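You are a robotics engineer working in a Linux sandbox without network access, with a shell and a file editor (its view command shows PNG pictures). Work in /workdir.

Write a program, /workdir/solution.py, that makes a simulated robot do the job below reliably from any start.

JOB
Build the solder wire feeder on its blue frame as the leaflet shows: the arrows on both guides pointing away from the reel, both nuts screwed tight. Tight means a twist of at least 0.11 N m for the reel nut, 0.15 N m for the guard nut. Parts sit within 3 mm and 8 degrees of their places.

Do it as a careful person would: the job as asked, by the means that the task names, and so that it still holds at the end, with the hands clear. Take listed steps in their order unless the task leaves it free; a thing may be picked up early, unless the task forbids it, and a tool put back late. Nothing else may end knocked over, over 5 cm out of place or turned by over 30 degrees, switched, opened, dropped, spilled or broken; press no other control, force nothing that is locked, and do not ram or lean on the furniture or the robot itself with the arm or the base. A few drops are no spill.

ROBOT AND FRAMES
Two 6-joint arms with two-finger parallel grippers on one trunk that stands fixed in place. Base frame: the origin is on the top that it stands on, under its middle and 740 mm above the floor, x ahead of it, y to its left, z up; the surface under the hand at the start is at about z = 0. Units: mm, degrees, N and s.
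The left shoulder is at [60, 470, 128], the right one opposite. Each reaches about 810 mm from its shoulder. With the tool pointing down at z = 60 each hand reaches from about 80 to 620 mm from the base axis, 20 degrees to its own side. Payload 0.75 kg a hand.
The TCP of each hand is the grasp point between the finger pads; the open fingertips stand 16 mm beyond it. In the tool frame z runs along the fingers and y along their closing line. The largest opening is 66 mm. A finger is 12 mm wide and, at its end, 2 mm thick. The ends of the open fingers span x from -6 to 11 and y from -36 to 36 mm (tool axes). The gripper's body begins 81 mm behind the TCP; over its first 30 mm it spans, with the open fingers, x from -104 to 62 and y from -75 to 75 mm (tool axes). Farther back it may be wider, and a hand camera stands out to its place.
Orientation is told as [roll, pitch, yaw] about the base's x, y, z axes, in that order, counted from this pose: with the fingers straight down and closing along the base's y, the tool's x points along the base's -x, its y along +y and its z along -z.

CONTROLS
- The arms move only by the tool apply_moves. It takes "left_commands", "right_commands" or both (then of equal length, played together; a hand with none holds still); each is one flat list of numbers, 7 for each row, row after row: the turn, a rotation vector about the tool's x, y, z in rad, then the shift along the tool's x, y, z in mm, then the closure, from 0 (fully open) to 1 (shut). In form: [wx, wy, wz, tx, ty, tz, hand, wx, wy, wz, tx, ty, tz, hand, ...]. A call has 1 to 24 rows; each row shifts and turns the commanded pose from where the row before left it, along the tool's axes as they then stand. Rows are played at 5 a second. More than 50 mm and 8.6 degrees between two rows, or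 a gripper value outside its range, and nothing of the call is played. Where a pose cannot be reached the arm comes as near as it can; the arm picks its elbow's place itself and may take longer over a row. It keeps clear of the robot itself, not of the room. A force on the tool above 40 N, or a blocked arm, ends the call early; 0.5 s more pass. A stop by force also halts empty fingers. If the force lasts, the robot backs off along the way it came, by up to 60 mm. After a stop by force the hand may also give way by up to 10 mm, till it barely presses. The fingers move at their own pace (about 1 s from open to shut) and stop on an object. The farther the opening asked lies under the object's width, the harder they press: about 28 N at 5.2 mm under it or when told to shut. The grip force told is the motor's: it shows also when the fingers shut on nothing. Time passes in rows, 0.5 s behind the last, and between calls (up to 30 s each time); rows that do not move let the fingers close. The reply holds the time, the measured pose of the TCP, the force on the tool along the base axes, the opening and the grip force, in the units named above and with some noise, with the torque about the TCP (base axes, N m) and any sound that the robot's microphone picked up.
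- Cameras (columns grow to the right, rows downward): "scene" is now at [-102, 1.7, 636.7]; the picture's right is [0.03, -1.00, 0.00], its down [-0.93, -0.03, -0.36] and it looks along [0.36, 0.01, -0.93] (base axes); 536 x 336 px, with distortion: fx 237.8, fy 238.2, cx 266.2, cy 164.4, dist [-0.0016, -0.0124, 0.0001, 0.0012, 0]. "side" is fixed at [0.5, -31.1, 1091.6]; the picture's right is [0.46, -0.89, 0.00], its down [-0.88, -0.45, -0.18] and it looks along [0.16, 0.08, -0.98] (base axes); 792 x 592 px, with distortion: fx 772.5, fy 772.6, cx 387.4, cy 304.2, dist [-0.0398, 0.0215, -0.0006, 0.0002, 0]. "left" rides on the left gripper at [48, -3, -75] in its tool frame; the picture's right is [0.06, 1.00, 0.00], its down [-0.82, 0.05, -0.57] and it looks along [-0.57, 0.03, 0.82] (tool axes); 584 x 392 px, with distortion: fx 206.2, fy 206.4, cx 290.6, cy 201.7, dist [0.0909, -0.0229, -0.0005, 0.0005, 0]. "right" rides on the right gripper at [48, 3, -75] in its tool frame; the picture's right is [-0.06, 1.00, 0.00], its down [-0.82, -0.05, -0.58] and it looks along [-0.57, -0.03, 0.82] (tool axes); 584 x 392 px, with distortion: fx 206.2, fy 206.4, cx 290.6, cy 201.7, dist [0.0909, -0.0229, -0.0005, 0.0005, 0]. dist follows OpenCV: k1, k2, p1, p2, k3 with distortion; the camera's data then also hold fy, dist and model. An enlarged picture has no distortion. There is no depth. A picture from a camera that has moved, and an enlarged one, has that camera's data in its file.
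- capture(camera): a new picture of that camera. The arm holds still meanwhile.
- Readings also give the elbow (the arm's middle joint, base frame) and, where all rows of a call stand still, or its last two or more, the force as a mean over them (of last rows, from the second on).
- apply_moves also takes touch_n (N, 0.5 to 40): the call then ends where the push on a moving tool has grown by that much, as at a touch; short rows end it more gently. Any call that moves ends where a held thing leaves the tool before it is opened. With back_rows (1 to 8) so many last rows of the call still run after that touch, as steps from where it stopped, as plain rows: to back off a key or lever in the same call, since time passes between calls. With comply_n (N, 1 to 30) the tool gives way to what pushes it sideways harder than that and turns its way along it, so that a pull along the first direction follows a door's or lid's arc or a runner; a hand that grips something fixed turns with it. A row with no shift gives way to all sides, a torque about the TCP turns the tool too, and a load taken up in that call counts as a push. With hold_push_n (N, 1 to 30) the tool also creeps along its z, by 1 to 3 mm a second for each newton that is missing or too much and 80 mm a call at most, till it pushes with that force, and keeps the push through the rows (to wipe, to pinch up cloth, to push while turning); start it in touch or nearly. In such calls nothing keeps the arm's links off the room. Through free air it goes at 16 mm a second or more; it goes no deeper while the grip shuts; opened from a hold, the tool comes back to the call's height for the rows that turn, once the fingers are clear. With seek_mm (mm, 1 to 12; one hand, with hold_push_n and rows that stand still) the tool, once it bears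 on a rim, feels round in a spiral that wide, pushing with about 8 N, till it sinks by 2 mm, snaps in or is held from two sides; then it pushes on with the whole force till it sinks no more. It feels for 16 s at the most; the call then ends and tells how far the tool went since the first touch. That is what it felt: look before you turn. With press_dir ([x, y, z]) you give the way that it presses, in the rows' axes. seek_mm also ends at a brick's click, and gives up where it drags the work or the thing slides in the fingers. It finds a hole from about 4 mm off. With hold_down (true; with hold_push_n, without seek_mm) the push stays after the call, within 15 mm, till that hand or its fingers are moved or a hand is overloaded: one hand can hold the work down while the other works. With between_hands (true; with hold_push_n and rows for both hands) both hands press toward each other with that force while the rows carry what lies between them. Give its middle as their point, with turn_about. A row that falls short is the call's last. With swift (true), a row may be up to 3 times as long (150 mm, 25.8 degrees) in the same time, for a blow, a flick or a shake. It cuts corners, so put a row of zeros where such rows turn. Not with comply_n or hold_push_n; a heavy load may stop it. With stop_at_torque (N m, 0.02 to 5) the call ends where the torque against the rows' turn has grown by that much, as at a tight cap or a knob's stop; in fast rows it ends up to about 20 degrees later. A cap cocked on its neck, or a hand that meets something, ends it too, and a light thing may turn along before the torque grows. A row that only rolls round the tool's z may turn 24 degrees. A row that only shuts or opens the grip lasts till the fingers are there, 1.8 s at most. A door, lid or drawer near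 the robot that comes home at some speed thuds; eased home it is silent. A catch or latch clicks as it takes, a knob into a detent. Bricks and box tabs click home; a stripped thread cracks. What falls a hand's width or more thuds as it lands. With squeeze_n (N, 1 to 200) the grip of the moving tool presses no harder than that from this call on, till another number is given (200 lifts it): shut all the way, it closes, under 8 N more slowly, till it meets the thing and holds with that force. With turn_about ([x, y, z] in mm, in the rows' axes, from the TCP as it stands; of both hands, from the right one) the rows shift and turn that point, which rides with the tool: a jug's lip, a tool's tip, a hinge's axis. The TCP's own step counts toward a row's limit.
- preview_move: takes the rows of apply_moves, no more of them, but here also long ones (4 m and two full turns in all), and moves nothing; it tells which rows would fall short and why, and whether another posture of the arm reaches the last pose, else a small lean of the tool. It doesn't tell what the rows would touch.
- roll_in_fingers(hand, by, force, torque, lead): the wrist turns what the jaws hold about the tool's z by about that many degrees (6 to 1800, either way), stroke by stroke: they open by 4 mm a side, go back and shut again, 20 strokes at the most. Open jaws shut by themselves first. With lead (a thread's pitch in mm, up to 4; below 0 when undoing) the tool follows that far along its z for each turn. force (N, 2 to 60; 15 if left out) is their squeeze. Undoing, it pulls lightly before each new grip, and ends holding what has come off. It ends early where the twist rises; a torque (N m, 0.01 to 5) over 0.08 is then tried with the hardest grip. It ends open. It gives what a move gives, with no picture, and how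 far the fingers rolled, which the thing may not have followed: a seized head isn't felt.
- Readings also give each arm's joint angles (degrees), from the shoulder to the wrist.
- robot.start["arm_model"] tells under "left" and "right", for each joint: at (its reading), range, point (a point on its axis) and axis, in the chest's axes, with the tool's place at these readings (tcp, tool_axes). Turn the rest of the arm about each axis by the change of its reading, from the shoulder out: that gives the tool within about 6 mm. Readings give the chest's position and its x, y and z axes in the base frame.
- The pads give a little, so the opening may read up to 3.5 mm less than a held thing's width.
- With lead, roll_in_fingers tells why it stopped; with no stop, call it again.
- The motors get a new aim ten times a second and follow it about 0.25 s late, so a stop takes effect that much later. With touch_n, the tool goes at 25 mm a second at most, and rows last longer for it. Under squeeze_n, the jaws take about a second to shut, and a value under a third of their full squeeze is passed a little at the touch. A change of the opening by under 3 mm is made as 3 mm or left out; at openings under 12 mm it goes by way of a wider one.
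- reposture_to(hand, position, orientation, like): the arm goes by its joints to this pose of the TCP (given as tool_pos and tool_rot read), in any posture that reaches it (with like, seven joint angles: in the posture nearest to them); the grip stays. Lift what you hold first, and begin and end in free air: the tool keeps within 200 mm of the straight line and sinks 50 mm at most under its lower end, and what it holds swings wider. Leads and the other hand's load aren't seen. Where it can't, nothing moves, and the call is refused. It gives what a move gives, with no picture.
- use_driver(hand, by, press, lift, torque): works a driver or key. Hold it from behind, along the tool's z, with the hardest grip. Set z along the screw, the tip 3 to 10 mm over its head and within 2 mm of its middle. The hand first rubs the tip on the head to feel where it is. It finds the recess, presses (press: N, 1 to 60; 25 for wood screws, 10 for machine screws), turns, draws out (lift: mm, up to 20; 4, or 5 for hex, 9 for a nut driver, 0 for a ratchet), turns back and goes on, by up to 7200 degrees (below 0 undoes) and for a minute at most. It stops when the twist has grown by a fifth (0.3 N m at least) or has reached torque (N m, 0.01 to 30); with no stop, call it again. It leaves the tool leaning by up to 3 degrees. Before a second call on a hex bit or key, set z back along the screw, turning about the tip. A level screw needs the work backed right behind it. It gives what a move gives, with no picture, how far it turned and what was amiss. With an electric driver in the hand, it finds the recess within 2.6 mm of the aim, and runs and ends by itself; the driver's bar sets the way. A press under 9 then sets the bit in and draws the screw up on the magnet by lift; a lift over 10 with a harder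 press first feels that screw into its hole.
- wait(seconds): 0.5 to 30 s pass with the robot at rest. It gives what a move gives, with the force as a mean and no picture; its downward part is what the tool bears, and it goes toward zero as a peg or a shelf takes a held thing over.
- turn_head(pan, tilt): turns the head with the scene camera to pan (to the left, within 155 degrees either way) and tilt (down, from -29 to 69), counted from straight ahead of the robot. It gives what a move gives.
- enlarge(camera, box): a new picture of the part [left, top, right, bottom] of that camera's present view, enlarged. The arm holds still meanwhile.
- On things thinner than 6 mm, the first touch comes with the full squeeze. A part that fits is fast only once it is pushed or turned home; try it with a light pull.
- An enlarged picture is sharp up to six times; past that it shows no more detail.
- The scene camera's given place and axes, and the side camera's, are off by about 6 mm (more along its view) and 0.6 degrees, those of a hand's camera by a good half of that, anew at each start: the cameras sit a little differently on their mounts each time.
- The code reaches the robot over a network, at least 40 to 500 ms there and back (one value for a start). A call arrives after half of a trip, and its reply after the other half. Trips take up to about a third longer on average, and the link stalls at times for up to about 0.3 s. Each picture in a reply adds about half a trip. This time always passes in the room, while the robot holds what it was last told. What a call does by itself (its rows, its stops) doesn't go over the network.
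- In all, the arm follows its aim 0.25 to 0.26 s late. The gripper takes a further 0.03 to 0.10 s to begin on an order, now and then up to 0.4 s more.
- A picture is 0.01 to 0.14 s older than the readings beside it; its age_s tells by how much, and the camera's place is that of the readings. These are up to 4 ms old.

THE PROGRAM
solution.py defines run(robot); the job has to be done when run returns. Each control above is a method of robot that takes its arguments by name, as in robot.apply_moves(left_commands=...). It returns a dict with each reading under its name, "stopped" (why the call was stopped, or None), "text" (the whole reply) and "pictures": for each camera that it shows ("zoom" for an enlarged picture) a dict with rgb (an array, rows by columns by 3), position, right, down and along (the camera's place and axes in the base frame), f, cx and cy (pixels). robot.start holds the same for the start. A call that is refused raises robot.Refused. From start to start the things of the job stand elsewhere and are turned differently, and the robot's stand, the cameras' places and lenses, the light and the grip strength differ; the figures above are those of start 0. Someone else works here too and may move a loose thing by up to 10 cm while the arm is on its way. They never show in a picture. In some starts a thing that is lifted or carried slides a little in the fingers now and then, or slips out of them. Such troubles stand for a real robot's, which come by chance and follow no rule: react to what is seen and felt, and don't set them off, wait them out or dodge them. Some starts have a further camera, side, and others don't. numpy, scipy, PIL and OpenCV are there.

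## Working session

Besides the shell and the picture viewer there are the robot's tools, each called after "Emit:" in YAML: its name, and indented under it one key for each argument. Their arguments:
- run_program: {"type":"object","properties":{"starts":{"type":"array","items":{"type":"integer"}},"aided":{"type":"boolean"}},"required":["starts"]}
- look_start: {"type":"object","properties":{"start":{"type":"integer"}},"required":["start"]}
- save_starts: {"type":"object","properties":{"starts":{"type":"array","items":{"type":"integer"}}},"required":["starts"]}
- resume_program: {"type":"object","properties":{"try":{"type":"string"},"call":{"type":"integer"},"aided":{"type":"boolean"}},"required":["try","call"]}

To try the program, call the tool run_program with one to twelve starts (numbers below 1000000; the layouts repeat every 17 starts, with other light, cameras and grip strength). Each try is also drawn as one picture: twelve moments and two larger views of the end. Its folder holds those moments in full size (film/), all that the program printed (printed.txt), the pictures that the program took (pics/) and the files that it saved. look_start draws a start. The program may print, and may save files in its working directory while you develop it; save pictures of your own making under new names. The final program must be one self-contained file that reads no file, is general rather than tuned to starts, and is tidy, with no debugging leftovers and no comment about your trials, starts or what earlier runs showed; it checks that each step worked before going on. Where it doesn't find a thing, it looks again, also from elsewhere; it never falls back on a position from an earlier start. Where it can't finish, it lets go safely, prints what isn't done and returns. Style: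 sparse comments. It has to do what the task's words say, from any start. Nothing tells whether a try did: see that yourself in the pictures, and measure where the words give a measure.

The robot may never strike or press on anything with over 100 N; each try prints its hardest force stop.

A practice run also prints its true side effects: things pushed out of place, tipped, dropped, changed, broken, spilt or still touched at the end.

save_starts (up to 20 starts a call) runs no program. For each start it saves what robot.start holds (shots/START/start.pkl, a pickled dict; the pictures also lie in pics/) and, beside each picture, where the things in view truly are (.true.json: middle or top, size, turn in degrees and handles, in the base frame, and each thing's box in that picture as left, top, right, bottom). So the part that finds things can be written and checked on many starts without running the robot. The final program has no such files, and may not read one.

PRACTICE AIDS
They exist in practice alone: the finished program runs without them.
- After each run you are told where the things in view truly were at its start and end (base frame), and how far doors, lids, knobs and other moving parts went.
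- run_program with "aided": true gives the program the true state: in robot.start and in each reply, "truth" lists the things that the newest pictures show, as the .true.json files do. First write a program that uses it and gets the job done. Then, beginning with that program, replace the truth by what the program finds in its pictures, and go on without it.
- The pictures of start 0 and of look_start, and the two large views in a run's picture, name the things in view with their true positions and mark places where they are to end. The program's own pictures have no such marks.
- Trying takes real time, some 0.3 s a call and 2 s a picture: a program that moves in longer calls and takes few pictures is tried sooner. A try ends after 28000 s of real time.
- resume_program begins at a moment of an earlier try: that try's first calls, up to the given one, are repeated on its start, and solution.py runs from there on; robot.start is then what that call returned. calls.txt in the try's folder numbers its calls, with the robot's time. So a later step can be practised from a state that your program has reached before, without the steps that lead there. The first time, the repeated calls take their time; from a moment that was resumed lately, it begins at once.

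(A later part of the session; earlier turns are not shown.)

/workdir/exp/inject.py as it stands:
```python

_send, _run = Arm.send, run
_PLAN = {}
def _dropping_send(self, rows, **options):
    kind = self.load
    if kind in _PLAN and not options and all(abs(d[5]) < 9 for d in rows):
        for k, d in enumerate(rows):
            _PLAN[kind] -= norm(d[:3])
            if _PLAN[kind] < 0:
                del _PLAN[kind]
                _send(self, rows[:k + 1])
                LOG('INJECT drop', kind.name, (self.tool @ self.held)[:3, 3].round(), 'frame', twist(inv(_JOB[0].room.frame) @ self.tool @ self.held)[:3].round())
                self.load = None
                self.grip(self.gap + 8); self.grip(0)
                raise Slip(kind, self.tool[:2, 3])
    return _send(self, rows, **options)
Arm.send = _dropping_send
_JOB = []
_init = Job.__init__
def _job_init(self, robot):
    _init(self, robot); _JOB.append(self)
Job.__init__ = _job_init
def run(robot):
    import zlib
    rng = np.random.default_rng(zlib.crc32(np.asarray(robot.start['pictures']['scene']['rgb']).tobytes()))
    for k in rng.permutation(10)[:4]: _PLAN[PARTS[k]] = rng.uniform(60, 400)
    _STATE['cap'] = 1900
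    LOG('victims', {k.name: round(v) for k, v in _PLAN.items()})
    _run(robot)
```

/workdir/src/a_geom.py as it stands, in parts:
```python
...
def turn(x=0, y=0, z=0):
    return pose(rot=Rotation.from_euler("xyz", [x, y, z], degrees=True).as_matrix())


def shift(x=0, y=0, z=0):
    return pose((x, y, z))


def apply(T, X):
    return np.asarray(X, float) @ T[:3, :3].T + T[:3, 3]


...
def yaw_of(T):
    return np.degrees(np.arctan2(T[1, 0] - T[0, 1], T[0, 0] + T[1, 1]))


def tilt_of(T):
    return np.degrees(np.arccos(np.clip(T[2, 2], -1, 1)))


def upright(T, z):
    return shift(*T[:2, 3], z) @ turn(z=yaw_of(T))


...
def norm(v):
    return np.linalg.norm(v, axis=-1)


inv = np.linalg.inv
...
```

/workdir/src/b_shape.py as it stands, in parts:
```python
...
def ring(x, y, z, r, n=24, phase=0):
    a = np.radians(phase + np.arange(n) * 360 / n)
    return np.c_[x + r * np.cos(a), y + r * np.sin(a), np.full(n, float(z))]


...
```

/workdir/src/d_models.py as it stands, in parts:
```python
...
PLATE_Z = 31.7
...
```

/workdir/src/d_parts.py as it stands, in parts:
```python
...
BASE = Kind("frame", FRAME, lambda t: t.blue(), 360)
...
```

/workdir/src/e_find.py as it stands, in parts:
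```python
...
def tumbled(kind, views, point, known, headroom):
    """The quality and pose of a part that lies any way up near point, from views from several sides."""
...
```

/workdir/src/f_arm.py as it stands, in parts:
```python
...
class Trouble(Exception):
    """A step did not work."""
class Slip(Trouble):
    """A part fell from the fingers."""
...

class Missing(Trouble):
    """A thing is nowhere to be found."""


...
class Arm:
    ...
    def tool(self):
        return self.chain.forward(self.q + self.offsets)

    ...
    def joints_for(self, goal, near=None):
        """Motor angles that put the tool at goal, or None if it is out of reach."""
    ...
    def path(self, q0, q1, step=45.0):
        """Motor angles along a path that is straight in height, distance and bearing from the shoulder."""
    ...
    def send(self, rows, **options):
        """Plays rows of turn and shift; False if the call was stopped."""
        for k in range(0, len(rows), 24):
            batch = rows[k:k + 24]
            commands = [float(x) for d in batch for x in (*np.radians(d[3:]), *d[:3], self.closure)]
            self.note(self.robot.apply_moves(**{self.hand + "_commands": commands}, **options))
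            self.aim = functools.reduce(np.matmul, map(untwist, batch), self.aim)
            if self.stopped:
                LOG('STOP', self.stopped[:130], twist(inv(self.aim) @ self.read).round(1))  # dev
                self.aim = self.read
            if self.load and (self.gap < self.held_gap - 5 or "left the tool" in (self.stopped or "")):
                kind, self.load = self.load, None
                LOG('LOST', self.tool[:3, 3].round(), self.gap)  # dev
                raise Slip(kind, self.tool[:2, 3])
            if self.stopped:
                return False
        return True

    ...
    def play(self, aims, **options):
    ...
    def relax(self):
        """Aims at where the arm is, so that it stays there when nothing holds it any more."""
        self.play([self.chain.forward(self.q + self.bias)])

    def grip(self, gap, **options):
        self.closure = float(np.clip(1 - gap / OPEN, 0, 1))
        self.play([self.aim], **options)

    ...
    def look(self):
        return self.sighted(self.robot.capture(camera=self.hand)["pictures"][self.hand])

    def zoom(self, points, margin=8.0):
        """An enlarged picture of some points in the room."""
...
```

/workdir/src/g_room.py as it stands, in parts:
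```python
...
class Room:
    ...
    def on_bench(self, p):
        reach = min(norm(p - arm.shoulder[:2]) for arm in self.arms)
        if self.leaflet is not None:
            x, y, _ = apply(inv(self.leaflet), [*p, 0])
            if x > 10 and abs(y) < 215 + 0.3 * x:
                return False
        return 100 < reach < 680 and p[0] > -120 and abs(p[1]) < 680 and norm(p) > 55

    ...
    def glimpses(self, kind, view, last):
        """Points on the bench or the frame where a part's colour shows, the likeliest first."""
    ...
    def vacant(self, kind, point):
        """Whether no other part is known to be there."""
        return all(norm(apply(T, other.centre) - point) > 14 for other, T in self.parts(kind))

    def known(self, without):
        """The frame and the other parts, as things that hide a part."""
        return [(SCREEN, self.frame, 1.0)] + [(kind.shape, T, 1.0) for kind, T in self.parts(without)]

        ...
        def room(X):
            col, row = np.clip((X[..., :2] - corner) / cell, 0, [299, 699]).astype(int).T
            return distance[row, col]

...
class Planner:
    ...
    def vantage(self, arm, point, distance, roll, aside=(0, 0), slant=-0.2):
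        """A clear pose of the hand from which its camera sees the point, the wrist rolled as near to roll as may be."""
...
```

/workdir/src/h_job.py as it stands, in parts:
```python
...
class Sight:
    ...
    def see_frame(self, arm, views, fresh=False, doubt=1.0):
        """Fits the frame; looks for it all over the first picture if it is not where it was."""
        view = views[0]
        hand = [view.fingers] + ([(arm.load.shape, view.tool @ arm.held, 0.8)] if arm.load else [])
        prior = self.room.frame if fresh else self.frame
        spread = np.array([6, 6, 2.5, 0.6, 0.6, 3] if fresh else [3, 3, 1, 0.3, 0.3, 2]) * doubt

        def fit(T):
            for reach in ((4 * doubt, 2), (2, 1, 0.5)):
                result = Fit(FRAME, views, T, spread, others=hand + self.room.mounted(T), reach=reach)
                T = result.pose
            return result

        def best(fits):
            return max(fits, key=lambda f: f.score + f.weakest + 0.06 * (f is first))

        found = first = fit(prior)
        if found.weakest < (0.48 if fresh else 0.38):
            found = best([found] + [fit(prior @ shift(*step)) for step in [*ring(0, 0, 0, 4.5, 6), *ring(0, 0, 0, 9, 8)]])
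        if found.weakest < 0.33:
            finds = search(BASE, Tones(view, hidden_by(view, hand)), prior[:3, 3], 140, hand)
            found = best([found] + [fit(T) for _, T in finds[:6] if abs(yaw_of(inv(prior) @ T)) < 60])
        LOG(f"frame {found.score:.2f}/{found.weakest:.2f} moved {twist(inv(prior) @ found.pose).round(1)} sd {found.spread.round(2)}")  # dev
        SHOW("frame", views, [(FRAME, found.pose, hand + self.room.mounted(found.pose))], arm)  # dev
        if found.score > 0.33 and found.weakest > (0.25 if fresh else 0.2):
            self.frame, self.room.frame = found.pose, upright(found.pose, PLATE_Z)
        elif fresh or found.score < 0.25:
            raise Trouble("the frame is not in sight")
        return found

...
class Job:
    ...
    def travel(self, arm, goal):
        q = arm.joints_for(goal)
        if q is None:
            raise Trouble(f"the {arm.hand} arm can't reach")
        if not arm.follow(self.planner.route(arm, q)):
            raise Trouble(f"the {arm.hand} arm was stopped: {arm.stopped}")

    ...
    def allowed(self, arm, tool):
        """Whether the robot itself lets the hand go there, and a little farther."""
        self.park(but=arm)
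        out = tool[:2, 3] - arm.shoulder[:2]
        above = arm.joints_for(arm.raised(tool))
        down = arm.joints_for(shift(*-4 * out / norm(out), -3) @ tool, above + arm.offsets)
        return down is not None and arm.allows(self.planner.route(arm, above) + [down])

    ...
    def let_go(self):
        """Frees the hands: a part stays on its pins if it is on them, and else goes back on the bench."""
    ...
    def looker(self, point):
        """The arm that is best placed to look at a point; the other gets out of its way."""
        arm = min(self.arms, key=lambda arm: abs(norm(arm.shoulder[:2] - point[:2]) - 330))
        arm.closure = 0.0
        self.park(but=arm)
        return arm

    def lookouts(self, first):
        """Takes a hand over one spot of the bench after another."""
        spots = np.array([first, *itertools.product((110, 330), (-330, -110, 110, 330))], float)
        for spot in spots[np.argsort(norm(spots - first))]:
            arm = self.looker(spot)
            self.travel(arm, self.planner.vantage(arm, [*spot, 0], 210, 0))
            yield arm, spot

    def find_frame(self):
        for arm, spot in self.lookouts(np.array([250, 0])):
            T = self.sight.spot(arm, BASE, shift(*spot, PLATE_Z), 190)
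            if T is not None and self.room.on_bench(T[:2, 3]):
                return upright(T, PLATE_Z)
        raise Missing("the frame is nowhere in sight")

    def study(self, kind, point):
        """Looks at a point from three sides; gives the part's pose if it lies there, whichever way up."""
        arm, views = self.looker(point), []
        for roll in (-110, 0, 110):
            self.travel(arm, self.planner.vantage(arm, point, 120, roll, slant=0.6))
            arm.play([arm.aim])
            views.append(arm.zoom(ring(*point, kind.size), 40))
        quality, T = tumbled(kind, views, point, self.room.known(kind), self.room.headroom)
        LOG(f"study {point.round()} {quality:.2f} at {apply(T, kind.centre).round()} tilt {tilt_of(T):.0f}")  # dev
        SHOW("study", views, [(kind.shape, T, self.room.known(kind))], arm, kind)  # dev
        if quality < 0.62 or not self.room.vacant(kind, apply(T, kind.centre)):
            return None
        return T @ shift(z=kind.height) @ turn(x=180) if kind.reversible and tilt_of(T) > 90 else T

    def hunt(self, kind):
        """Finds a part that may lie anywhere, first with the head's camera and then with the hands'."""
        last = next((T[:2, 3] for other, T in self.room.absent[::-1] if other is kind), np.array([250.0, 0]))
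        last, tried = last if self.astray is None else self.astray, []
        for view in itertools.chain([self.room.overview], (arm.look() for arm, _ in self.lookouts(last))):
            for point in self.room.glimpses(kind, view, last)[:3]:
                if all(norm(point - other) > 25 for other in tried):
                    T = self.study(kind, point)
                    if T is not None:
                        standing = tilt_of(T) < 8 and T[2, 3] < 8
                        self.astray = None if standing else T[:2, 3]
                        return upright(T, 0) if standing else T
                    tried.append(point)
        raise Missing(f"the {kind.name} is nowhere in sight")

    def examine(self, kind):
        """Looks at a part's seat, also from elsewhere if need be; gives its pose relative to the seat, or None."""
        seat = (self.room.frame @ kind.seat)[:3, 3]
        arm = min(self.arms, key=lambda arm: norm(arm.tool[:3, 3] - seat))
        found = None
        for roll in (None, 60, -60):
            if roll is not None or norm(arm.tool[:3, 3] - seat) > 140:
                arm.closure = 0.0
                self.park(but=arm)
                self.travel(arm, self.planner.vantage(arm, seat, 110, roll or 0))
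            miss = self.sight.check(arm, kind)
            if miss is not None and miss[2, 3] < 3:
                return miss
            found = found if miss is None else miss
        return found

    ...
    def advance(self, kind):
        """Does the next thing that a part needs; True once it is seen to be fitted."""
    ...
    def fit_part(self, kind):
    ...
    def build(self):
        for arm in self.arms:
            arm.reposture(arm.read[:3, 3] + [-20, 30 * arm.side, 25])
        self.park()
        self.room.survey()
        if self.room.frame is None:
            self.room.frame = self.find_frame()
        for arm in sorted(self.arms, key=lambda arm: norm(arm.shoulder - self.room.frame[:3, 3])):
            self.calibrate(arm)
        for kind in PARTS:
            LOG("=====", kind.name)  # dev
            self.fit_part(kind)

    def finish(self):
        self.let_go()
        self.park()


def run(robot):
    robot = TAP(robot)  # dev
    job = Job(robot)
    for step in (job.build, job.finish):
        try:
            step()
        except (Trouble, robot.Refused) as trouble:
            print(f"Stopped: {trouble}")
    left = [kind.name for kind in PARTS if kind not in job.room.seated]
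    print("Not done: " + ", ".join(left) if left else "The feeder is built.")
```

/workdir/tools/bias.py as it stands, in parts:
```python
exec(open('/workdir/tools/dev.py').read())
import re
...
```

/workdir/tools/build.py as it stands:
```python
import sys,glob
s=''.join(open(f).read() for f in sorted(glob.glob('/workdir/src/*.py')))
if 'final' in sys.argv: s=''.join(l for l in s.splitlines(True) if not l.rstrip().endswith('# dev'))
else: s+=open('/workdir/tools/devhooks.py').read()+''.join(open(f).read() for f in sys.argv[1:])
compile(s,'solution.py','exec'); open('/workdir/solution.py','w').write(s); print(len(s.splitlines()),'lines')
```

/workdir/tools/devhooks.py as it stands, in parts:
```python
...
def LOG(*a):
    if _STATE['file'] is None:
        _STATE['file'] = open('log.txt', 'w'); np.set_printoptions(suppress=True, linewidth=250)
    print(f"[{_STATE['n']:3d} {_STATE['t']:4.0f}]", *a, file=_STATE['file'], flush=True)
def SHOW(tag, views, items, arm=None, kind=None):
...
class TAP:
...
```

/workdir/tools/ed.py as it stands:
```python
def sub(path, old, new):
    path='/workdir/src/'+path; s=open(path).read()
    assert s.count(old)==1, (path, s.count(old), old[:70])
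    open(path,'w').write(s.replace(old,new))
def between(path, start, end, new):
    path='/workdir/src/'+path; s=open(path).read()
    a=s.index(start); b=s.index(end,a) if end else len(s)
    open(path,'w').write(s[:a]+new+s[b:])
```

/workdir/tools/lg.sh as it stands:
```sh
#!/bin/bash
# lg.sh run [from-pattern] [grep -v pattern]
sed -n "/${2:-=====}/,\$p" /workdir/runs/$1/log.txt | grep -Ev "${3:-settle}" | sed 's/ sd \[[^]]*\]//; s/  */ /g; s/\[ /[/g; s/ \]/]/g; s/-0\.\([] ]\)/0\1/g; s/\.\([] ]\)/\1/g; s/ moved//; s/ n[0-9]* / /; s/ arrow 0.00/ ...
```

View /tmp/m.jpg

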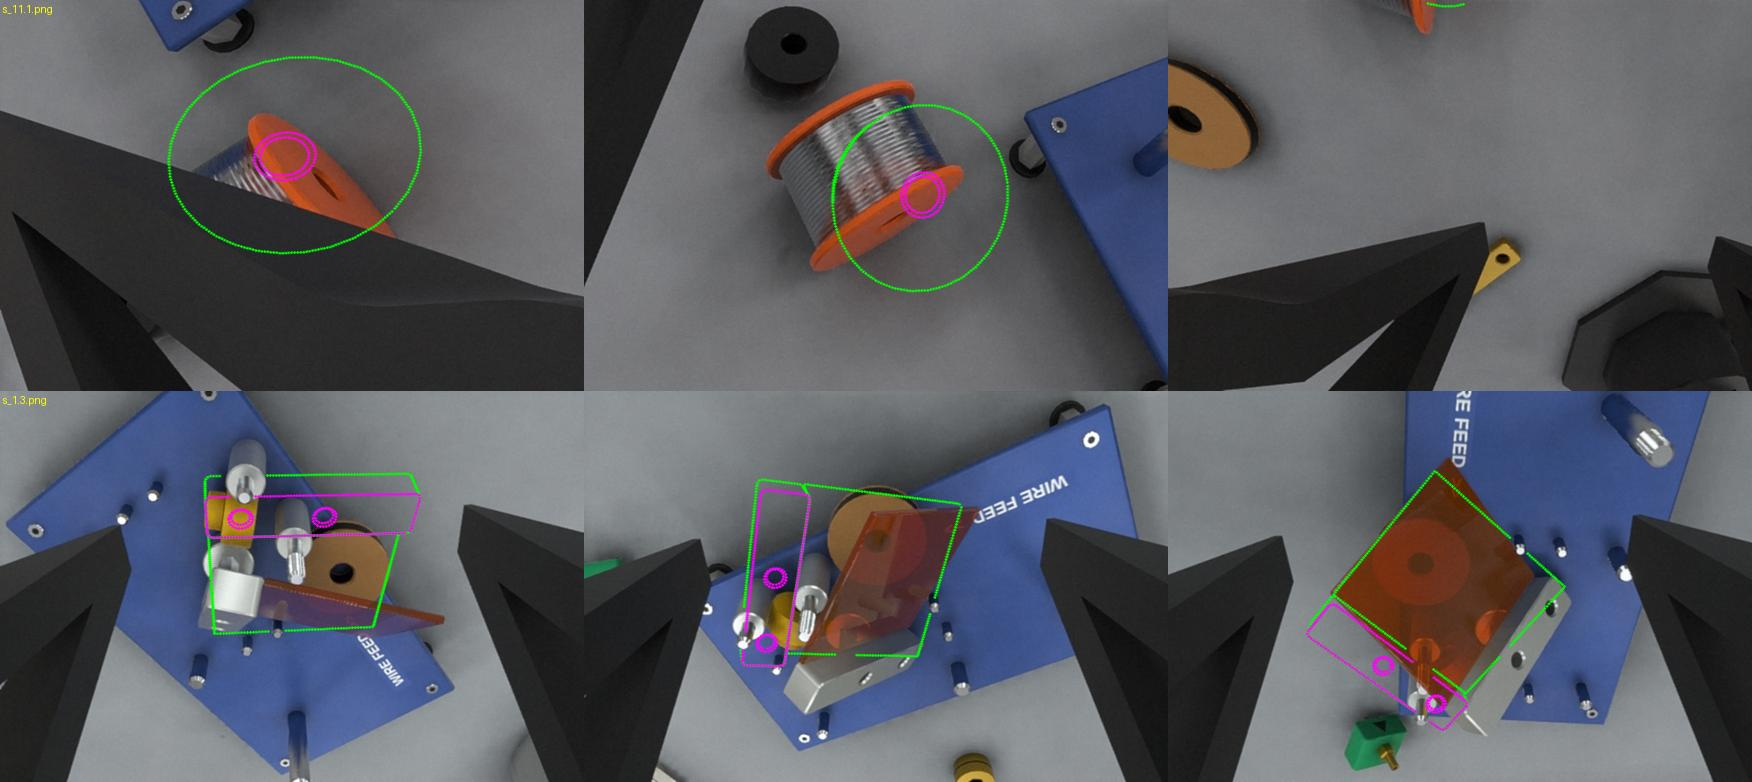

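```bash
cd /workdir; python3 - <<'E'
import sys; sys.path.insert(0,'/workdir/tools')
from ed import *
sub('f_arm.py',"""                raise Slip(kind, self.tool[:2, 3])
""","""                self.relax()
                self.grip(self.held_gap + 4)
                raise Slip(kind, self.tool[:2, 3])
""")
between('h_job.py',"    def study(self, kind, point):","    def examine(self, kind):",'''    def study(self, kind, point):
        """Looks at a point from three sides; gives the quality and pose of the part, whichever way up it may lie there."""
        arm, views = self.looker(point), []
        for roll in (-110, 0, 110):
            self.travel(arm, self.planner.vantage(arm, point, 120, roll, slant=0.6))
            arm.play([arm.aim])
            views.append(arm.zoom(ring(*point, kind.size), 40))
        quality, T = tumbled(kind, views, point, self.room.known(kind), self.room.headroom)
        LOG(f"study {point.round()} {quality:.2f} at {apply(T, kind.centre).round()} tilt {tilt_of(T):.0f}")  # dev
        SHOW("study", views, [(kind.shape, T, self.room.known(kind))], arm, kind)  # dev
        if kind.reversible and tilt_of(T) > 90:
            T = T @ shift(z=kind.height) @ turn(x=180)
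        return quality * self.room.vacant(kind, apply(T, kind.centre)), T

    def leads(self, kind, last):
        """Points where a part may lie, seen first with the head's camera and then with the hands'."""
        yield from self.room.glimpses(kind, self.room.overview, last)[:3]
        for arm, spot in self.lookouts(last):
            yield from [point for point in self.room.glimpses(kind, arm.look(), last) if norm(point[:2] - spot) < 230][:3]

    def hunt(self, kind):
        """Finds a part that may lie anywhere."""
        last = next((T[:2, 3] for other, T in self.room.absent[::-1] if other is kind), np.array([250.0, 0]))
        finds, tried = [(0.5, None)], []
        for point in self.leads(kind, last if self.astray is None else self.astray):
            if all(norm(point - other) > 25 for other in tried):
                tried.append(point)
                quality, T = self.study(kind, point)
                if 0.35 < quality < 0.9 and norm(apply(T, kind.centre) - point) > 30:
                    quality, T = self.study(kind, apply(T, kind.centre))
                finds.append((quality, T))
                if quality > 0.65:
                    break
        T = max(finds, key=lambda find: find[0])[1]
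        if T is None:
            raise Missing(f"the {kind.name} is nowhere in sight")
        standing = tilt_of(T) < 8 and T[2, 3] < 8
        self.astray = None if standing else T[:2, 3]
        return upright(T, 0) if standing else T

''')
sub('h_job.py','''        elif fresh or found.score < 0.25:
            raise Trouble("the frame is not in sight")''','''        elif fresh or found.score < 0.25:
            raise Unseen("the frame is not in sight")''')
sub('f_arm.py','''class Missing(Trouble):''','''class Unseen(Trouble):
    """The frame is not where it was."""


class Missing(Trouble):''')
E
grep -n "def fit_part" -A28 src/h_job.py; grep -n "def find_frame" -B10 -A8 src/h_job.py
```

```text
550:    def fit_part(self, kind):
551-        self.pinned = self.tight = False
552-        troubles = 0
553-        for _ in range(20):
554-            try:
555-                self.let_go()
556-                if self.advance(kind):
557-                    del self.room.loose[kind]
558-                    self.room.seated.append(kind)
559-                    return
560-            except Missing:
561-                raise
562-            except (Trouble, self.robot.Refused) as trouble:
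563-                print(f"Trying again: {trouble}")
564-                LOG("TROUBLE", trouble)  # dev
565-                troubles += 1
566-                if troubles == 8:
567-                    break
568-                if isinstance(trouble, Slip):
569-                    self.astray = trouble.place
570-                elif troubles > 1 and kind in self.room.loose:
571-                    self.astray = self.room.loose[kind][:2, 3]
572-        raise Trouble(f"the {kind.name} could not be fitted")
573-
574-    def build(self):
575-        for arm in self.arms:
576-            arm.reposture(arm.read[:3, 3] + [-20, 30 * arm.side, 25])
577-        self.park()
578-        self.room.survey()
440-        return arm
441-
442-    def lookouts(self, first):
443-        """Takes a hand over one spot of the bench after another."""
444-        spots = np.array([first, *itertools.product((110, 330), (-330, -110, 110, 330))], float)
445-        for spot in spots[np.argsort(norm(spots - first))]:
446-            arm = self.looker(spot)
447-            self.travel(arm, self.planner.vantage(arm, [*spot, 0], 210, 0))
448-            yield arm, spot
449-
450:    def find_frame(self):
451-        for arm, spot in self.lookouts(np.array([250, 0])):
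452-            T = self.sight.spot(arm, BASE, shift(*spot, PLATE_Z), 190)
453-            if T is not None and self.room.on_bench(T[:2, 3]):
454-                return upright(T, PLATE_Z)
455-        raise Missing("the frame is nowhere in sight")
456-
457-    def study(self, kind, point):
458-        """Looks at a point from three sides; gives the quality and pose of the part, whichever way up it may lie there."""
```

```bash
cd /workdir; python3 - <<'E'
import sys; sys.path.insert(0,'/workdir/tools')
from ed import *
between('h_job.py',"    def find_frame(self):","    def study(self, kind, point):",'''    def find_frame(self):
        """Looks for the frame with the hands' cameras, beginning where it was last seen."""
        last = self.room.frame
        for arm, spot in self.lookouts(np.array([250, 0]) if last is None else last[:2, 3]):
            T = self.sight.spot(arm, BASE, shift(*spot, PLATE_Z), 190)
            if T is not None and self.room.on_bench(T[:2, 3]) and (last is None or abs(yaw_of(inv(last) @ T)) < 90):
                self.room.frame = self.sight.frame = upright(T, PLATE_Z)
                return

''')
between('h_job.py',"    def fit_part(self, kind):","    def build(self):",'''    def fit_part(self, kind):
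        self.pinned = self.tight = False
        troubles, unseen = 0, False
        for _ in range(20):
            try:
                self.let_go()
                if unseen:
                    self.find_frame()
                    unseen = False
                if self.advance(kind):
                    del self.room.loose[kind]
                    self.room.seated.append(kind)
                    return
            except Missing:
                raise
            except (Trouble, self.robot.Refused) as trouble:
                print(f"Trying again: {trouble}")
                LOG("TROUBLE", trouble)  # dev
                troubles, unseen = troubles + 1, isinstance(trouble, Unseen)
                if troubles == 8:
                    break
                if isinstance(trouble, Slip):
                    self.astray = trouble.place
                elif troubles > 1 and kind in self.room.loose:
                    self.astray = self.room.loose[kind][:2, 3]
        raise Trouble(f"the {kind.name} could not be fitted")

''')
sub('h_job.py',"""            self.room.frame = self.find_frame()
""","""            self.find_frame()
        if self.room.frame is None:
            raise Missing("the frame is nowhere in sight")
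""")
E
for r in 029_start53 029_start54 029_start58; do W=150 tools/lg.sh $r "=====" "settle|centre|parked|sink|stroke|pressed|frame |held|nut \[|gripped|refine|spot|unseen|released|sweep|down \[|in \[|seat " | awk 'NR<=48'; done
```

```text
[57 97] ===== pinch lever
[70 105] survey drive roller 0.90 [225 -189 0] 14
[71 105] preview left hand would fall short: row 10 (row 10: the arm would meet the robot's body; short by 78.0 mm and 2.0 degrees; no clear posture r
[72 105] preview left hand would fall short: row 18 (row 18: the arm would meet the robot's body; short by 63.0 mm and 1.0 degrees; no clear posture r
[74 105] plan left w20 lean 22>22 tilt 0>0 cost 26.2 q6 [19, -48] to [61 210]
[112 168] plan left w40.5 lean 0>0 tilt 0>0 cost 6.2 q6 [5, 67] 
[152 233] check pinch lever 0.61 [-0.2 0.1 -0.7 -1.5 0 0.1]
[152 233] ===== pinch roller
[165 241] survey drive roller 0.91 [225 -189 0] -7
[167 241] plan left w26 lean 0>0 tilt 0>0 cost 14.8 q6 [-20, -23] 
[181 278] TROUBLE the pinch roller slipped out of the fingers
[203 321] study [120 -56 10] 1.09 at [127 -59 9] tilt 179
[207 335] plan left w26 lean 0>0 tilt 0>0 cost 14.9 q6 [-35, -23] 
[243 376] check pinch roller 0.77 [0.4 0.3 0.3 0.2 0 0]
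[243 376] ===== drive roller
[258 384] plan right w26 lean 0>0 tilt 0>0 cost 16.0 q6 [-12, -15] 
[276 423] TROUBLE the drive roller slipped out of the fingers
[298 461] study [300 30 46] 0.98 at [282 29 60] tilt 13
[300 461] check drive roller 0.64 [-0.1 -0.3 10 -3.1 -11.5 -0.6]
[303 473] check drive roller 0.85 [-0.4 1.6 8.5 2.5 -9 0.5]
[306 479] check drive roller 0.47 [-1 0.1 12.9 -5.4 -3 0.4]
[308 479] plan left w26 lean 6>0 tilt 6>0 cost 17.9 q6 [-11, -12] 
[341 515] check drive roller 0.66 [-0.3 0.1 0.3 0 0.2 -0.6]
[341 515] ===== inlet guide
[356 524] plan right w30 lean 0>0 tilt 0>0 cost 13.5 q6 [-48, -110] 
[394 584] check inlet guide 0.86 [0.2 0 1.1 0 -0.1 -0.4] arrow 0.20
[394 584] ===== outlet guide
[410 595] plan left w30 lean 0>0 tilt 0>0 cost 11.0 q6 [14, 64] 
[446 646] check outlet guide 0.64 [-0.1 0.6 0.3 0.4 0.2 0.1] arrow 0.20
[446 646] ===== roller guard
[461 654] plan right w18 lean 0>0 tilt 0>0 cost 13.8 q6 [122, 62] 
[475 684] TROUBLE the roller guard slipped out of the fingers
[497 719] study [340 -94 10] 1.03 at [338 -96 3] tilt 0
[499 719] plan right w18 lean 0>0 tilt 0>0 cost 13.8 q6 [122, 62] 
[539 773] check roller guard 0.64 [0.2 0.4 0.7 -0.3 -0.1 0.2]
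[539 773] ===== guard nut
[554 782] plan right w25.4 lean 0>0 tilt 0>0 cost 9.8 q6 [80, 108] 
[568 810] TROUBLE the guard nut slipped out of the fingers
[581 817] survey guard nut 1.13 [221 -56 0] -0
[590 845] study [222 -56 10] 1.05 at [217 -56 13] tilt 0
[592 845] plan right w25.4 lean 0>0 tilt 0>0 cost 13.0 q6 [-13, 108] 
[596 861] TROUBLE the guard nut is not where it was
[609 869] survey guard nut 1.15 [168 -49 0] -0
[618 896] study [170 -50 10] 1.07 at [165 -49 12] tilt 1
[620 896] plan right w25.4 lean 0>0 tilt 0>0 cost 13.4 q6 [-12, 108] 
[719 1081] STOP stopped in row 23 (right hand): the torque grew by the amount asked; the commanded pose is now the measured one [1.2 -2.6 2.5 0.2 -0.2
[729 1100] STOP stopped in row 13 (right hand): the torque grew by the amount asked; the commanded pose is now the measured one [-1.2 -2.2 -8.3 0.9 0.
[729 1100] tighten 0.07 -151 -128 Tz -0.11 F [-0.1 0.1 -0.3] gap 24.2
[58 86] ===== pinch lever
[73 92] plan left w40.5 lean 0>0 tilt 0>0 cost -2.8 q6 [-99, -44] to [170 44]
[87 127] TROUBLE the pinch lever slipped out of the fingers
[100 134] survey pinch lever 1.02 [397 275 0] -131
[109 163] study [390 278 10] 1.00 at [390 271 5] tilt 2
[111 163] plan left w40.5 lean 0>0 tilt 0>0 cost -2.8 q6 [-100, -42] to [160 44]
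[147 206] plan right w40.5 lean 0>0 tilt 0>0 cost 7.6 q6 [18, 23] 
[188 261] check pinch lever 0.72 [0.3 0.3 -0.6 0 -0.9 0]
[188 261] ===== pinch roller
[203 267] plan right w26 lean 0>0 tilt 0>0 cost 13.2 q6 [-25, -66] 
[217 295] TROUBLE the pinch roller slipped out of the fingers
[230 299] survey pinch roller 1.06 [357 -182 0] 0
[239 326] study [348 -178 10] 1.09 at [355 -180 8] tilt 179
[241 326] plan right w26 lean 0>0 tilt 0>0 cost 13.7 q6 [-77, -66] 
[276 363] check pinch roller 0.77 [-0.2 0 0.4 0.3 -0.3 0]
[276 363] ===== drive roller
[291 370] plan right w26 lean 0>0 tilt 0>0 cost 16.0 q6 [-1, -52] 
[305 398] TROUBLE the drive roller slipped out of the fingers
[318 403] survey drive roller 0.88 [187 -253 0] 0
[327 430] study [188 -252 10] 1.01 at [188 -252 9] tilt 1
[329 430] plan right w26 lean 0>0 tilt 0>0 cost 13.6 q6 [-46, -72] 
[362 467] check drive roller 0.66 [0 0.3 0.3 0.2 0.1 -0.3]
[362 467] ===== inlet guide
[377 474] plan right w30 lean 0>0 tilt 0>0 cost 10.5 q6 [-64, 23] 
[391 502] TROUBLE the inlet guide slipped out of the fingers
[404 506] survey inlet guide 0.84 [335 -231 0] 85
[413 532] study [350 -238 10] 0.94 at [335 -230 13] tilt 180
[415 532] plan right w30 lean 40>40 tilt 180>100 cost 124.2 q6 [56, -114] to [370 -190]
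[450 578] survey inlet guide 0.80 [397 -322 0] -98
[459 602] study [374 -190 10] 1.13 at [372 -182 11] tilt 77
[461 602] plan right w30 lean 17>40 tilt 77>20 cost 44.6 q6 [140, 1] to [310 -290]
[502 663] study [322 -290 10] 1.38 at [314 -288 14] tilt 1
[504 663] plan right w30 lean 0>0 tilt 0>0 cost 13.4 q6 [5, -156] 
[545 711] check inlet guide 0.87 [-0.5 -0.3 1.4 -0.2 0 0.1] arrow 0.20
[545 711] ===== outlet guide
[561 721] plan right w30 lean 0>0 tilt 0>0 cost 11.4 q6 [20, -151] 
[594 763] check outlet guide 0.64 [-0.1 0.8 0.7 0.1 0.2 -0.2] arrow 0.20
[594 763] ===== roller guard
[610 774] plan right w18 lean 0>0 tilt 0>0 cost 12.1 q6 [26, 31] 
[646 812] check roller guard 0.68 [0.2 0.1 1.1 -1.3 -2 0.2]
[646 812] ===== guard nut
[661 819] plan right w25.4 lean 0>0 tilt 0>0 cost 9.4 q6 [-40, -89] 
[754 961] STOP stopped in row 9 (right hand): the torque grew by the amount asked; the commanded pose is now the measured one [-1.3 -0.1 1.3 -0.7 -0.6
[763 975] STOP stopped in row 13 (right hand): the torque grew by the amount asked; the commanded pose is now the measured one [-0.6 -1.4 -2.4 0.4 0.4
[763 975] tighten 0.07 -158 -135 Tz -0.16 F [-0.7 -2 -1.1] gap 24.5
[764 977] extra -112 Tz 0.25 F [0.3 -2.5 0.6] gap 23.8
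[769 980] check guard nut 0.57 [0.6 0 0.6 0.1 0.9 0]
[769 980] ===== cork brake disc
[58 87] ===== pinch lever
[73 93] plan left w40.5 lean 0>0 tilt 0>0 cost 10.4 q6 [-95, -26] 
[108 144] check pinch lever 0.67 [-0.1 -0.6 -0.8 -1.1 -2.1 -0.5]
[108 144] ===== pinch roller
[123 151] plan right w26 lean 0>0 tilt 0>0 cost 13.5 q6 [-1, -68] 
[159 196] check pinch roller 0.77 [0.5 0.9 0.4 -0.2 0.3 0]
[159 196] ===== drive roller
[174 204] plan right w26 lean 0>0 tilt 0>0 cost 14.0 q6 [-3, 54] 
[210 246] check drive roller 0.71 [-0.1 -0.1 0.3 0.4 0 -0.1]
[210 246] ===== inlet guide
[225 253] plan left w30 lean 0>0 tilt 0>0 cost 14.3 q6 [-18, -26] 
[262 296] check inlet guide 0.86 [0.1 -0.2 0.9 -0.1 -0.1 -0.2] arrow 0.20
[262 296] ===== outlet guide
[277 303] plan right w30 lean 0>0 tilt 0>0 cost 18.1 q6 [73, -23] 
[291 330] TROUBLE the outlet guide slipped out of the fingers
[313 362] study [297 -11 46] 1.31 at [288 -14 64] tilt 24
[315 362] plan right w30 lean 24>0 tilt 24>0 cost 24.0 q6 [-17, -23] 
[350 405] check outlet guide 0.64 [0.1 0.4 0.3 -0.3 0.1 -0.3] arrow 0.20
[350 405] ===== roller guard
[363 412] survey roller guard 0.91 [357 -317 0] -172
[365 412] plan right w18 lean 0>0 tilt 0>0 cost 21.4 q6 [16, 151] 
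[410 462] check roller guard 0.67 [0.2 0.3 0.9 -0.7 -1.6 -0.2]
[410 462] ===== guard nut
[425 469] plan right w25.4 lean 0>0 tilt 0>0 cost 12.9 q6 [24, 16] 
[439 488] TROUBLE the guard nut slipped out of the fingers
[452 493] survey guard nut 0.98 [354 -91 0] -0
[461 514] study [332 -86 46] 0.91 at [332 -85 40] tilt 179
[463 514] plan right w25.4 lean 41>40 tilt 179>100 cost 126.2 q6 [93, 120] to [240 -190]
[498 559] survey guard nut 0.75 [258 -195 0] 0
[507 578] study [258 -194 10] 0.91 at [253 -190 13] tilt 90
[509 578] plan right w25.4 lean 30>40 tilt 90>20 cost 45.1 q6 [-150, 28] to [160 -200]
[556 642] study [164 -202 10] 1.09 at [161 -199 11] tilt 0
[558 642] plan right w25.4 lean 0>0 tilt 0>0 cost 13.2 q6 [-25, 16] 
[659 795] STOP stopped in row 16 (right hand): the torque grew by the amount asked; the commanded pose is now the measured one [-1.3 2.1 7.2 0.8 -0.5 
[671 810] STOP stopped in row 11 (right hand): the torque grew by the amount asked; the commanded pose is now the measured one [-0.2 -1.8 -10.6 1 0.8 
[671 810] tighten 0.07 -153 -134 Tz -0.09 F [1.5 2.8 2] gap 24.1
[672 813] extra -111 Tz 0.39 F [0.9 -1.3 0.3] gap 24.7
[677 816] check guard nut 0.65 [-0.1 -0.2 0.1 0.3 0 0]
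[677 816] ===== cork brake disc
[692 824] plan left w42 lean 0>0 tilt 0>0 cost 17.4 q6 [9, 77] to [170 30]
[708 849] TROUBLE the cork brake disc slipped out of the fingers
[721 853] survey cork brake disc 1.14 [85 281 0] 0
[730 873] study [86 284 10] 1.02 at [82 274 7] tilt 1
[732 873] plan left w42 lean 0>0 tilt 0>0 cost 17.5 q6 [25, 62] to [170 40]
[767 913] plan right w42 lean 0>0 tilt 0>0 cost 10.7 q6 [73, 4] 
[820 964] check cork brake disc 0.76 [-0.1 -0.3 0.9 -0.7 -1.3 0]
[820 964] ===== wire reel
[835 972] plan right w54 lean 0>0 tilt 0>0 cost 9.4 q6 [7, -26] 
```

```bash
cd /workdir/runs; for r in 029_*; do echo "$r $(grep -E 'tighten|extra' $r/log.txt | sed -E 's/^\[[^]]*\] //; s/ F \[[^]]*\]//; s/ gap.*//; s/tighten/T/; s/extra/E/' | tr '\n' ';')"; done; grep -E "roller|cork|reel " /tmp/o | grep "9.00" | awk '{print $2,$3,$11,$12,$13}' | tr '\n' ';'; cat 029_start58/printed.txt; ls 029_start58 | grep -v "^v"
```

```text
029_start51 
029_start52 T 0.07 -151 -132 Tz -0.08;E -109 Tz 0.25;
029_start53 T 0.07 -151 -128 Tz -0.11;E -106 Tz 0.55;T 0.07 -154 -139 Tz -0.25;E -117 Tz 0.63;
029_start54 T 0.07 -158 -135 Tz -0.16;E -112 Tz 0.25;T 0.07 -155 -150 Tz -0.07;E -127 Tz 0.26;
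029_start55 T 0.07 -156 -133 Tz -0.3;E -111 Tz 0.42;T 0.07 -154 -149 Tz -0.03;E -127 Tz 0.55;
029_start56 
029_start57 T 0.07 -159 -122 Tz -0.31;E -100 Tz 0.26;T 0.07 -156 -149 Tz -0.24;E -127 Tz 0.26;
029_start58 T 0.07 -153 -134 Tz -0.09;E -111 Tz 0.39;T 0.07 -151 -145 Tz -0.08;E -122 Tz 0.56;
029_start59 T 0.07 -158 -137 Tz -0.29;E -116 Tz 0.55;
029_start60 T 0.07 -154 -131 Tz -0.09;E -109 Tz 0.42;T 0.07 -158 -142 Tz -0.23;E -120 Tz 0.54;
029_start61 T 0.07 -156 -151 Tz -0.11;E -128 Tz 0.21;T 0.07 -155 -148 Tz -0.06;E -126 Tz 0.35;
029_start62 T 0.07 -157 -140 Tz -0.16;E -118 Tz 0.54;T 0.07 -154 -136 Tz -0.24;E -114 Tz 0.54;
cork brake 1 0 [258.;roller guar 16 49 [260.;wire reel 25 90 [272.;roller guar 1 0 [163.;cork brake 0 180 [364.;cork brake 1 180 [385.;reel nut 39 40 [248.;roller guar 22 21 [358.;wire reel 180 180 [168.;wire reel 180 0 [164.;wire reel 180 180 [406.;cork brake 2 0 [144.;reel nut 176 180 [459.;reel nut 11 11 [230.;cork brake 1 2 [255.;Trying again: the outlet guide slipped out of the fingers
Trying again: the guard nut slipped out of the fingers
Trying again: the cork brake disc slipped out of the fingers
Trying again: the wire reel slipped out of the fingers
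The feeder is built.
calls.txt
film
film.png
fits.pkl
log.txt
pics
printed.txt
solution.py
```

```bash
cd /workdir; python3 - <<'E'
import sys; sys.path.insert(0,'/workdir/tools')
from ed import *
sub('h_job.py',"""        down = arm.joints_for(shift(*-4 * out / norm(out), -3) @ tool, above + arm.offsets)
""","""        down = None if above is None else arm.joints_for(shift(*-4 * out / norm(out), -3) @ tool, above + arm.offsets)
""")
between('h_job.py',"    def finish(self):","    left = [kind.name",'''
def run(robot):
    robot = TAP(robot)  # dev
    job = Job(robot)
    for step in (job.build, job.let_go, job.park):
        try:
            step()
        except (Trouble, robot.Refused) as trouble:
            print(f"Stopped: {trouble}")
''')
s=open('exp/inject.py').read()
s=s.replace("""                self.grip(self.gap + 8); self.grip(0)
                raise Slip(kind, self.tool[:2, 3])
""","""                self.grip(self.gap + 8); self.load = kind; self.grip(0)
                return _send(self, rows[k + 1:], **options)
""").replace("rng.uniform(60, 400)","rng.uniform(100, 520)").replace("[:4]","[:5]")
open('exp/inject.py','w').write(s)
E
tail -25 src/h_job.py; python3 tools/build.py final; python3 tools/lint.py | grep -v "unused local\|in top"; python3 /tmp/smoke.py | tail -3; python3 tools/build.py exp/inject.py; rm -rf src_bak5; cp -r src src_bak5
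```

```text
        for arm in self.arms:
            arm.reposture(arm.read[:3, 3] + [-20, 30 * arm.side, 25])
        self.park()
        self.room.survey()
        if self.room.frame is None:
            self.find_frame()
        if self.room.frame is None:
            raise Missing("the frame is nowhere in sight")
        for arm in sorted(self.arms, key=lambda arm: norm(arm.shoulder - self.room.frame[:3, 3])):
            self.calibrate(arm)
        for kind in PARTS:
            LOG("=====", kind.name)  # dev
            self.fit_part(kind)


def run(robot):
    robot = TAP(robot)  # dev
    job = Job(robot)
    for step in (job.build, job.let_go, job.park):
        try:
            step()
        except (Trouble, robot.Refused) as trouble:
            print(f"Stopped: {trouble}")
    left = [kind.name for kind in PARTS if kind not in job.room.seated]
    print("Not done: " + ", ".join(left) if left else "The feeder is built.")
1876 lines
unused globals ['run']
unknown attrs ['Refused', '_replace', 'apply_moves', 'arm', 'capture', 'enlarge', 'equations', 'final', 'pick', 'preview_move', 'reposture_to', 'simplices', 'start', 'turn_head', 'volume', 'width', 'x']
unused defs/attrs ['run']
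long lines [1538]
sweep [-158.  152.] -128
[]
/workdir/runs/024_start6/pics/469_right.png [(np.float64(0.78), array([ 403., -250.,   -2.])), (np.float64(0.78), array([ 403., -250.,   -2.]))] 1.0035514831542969
1978 lines
```

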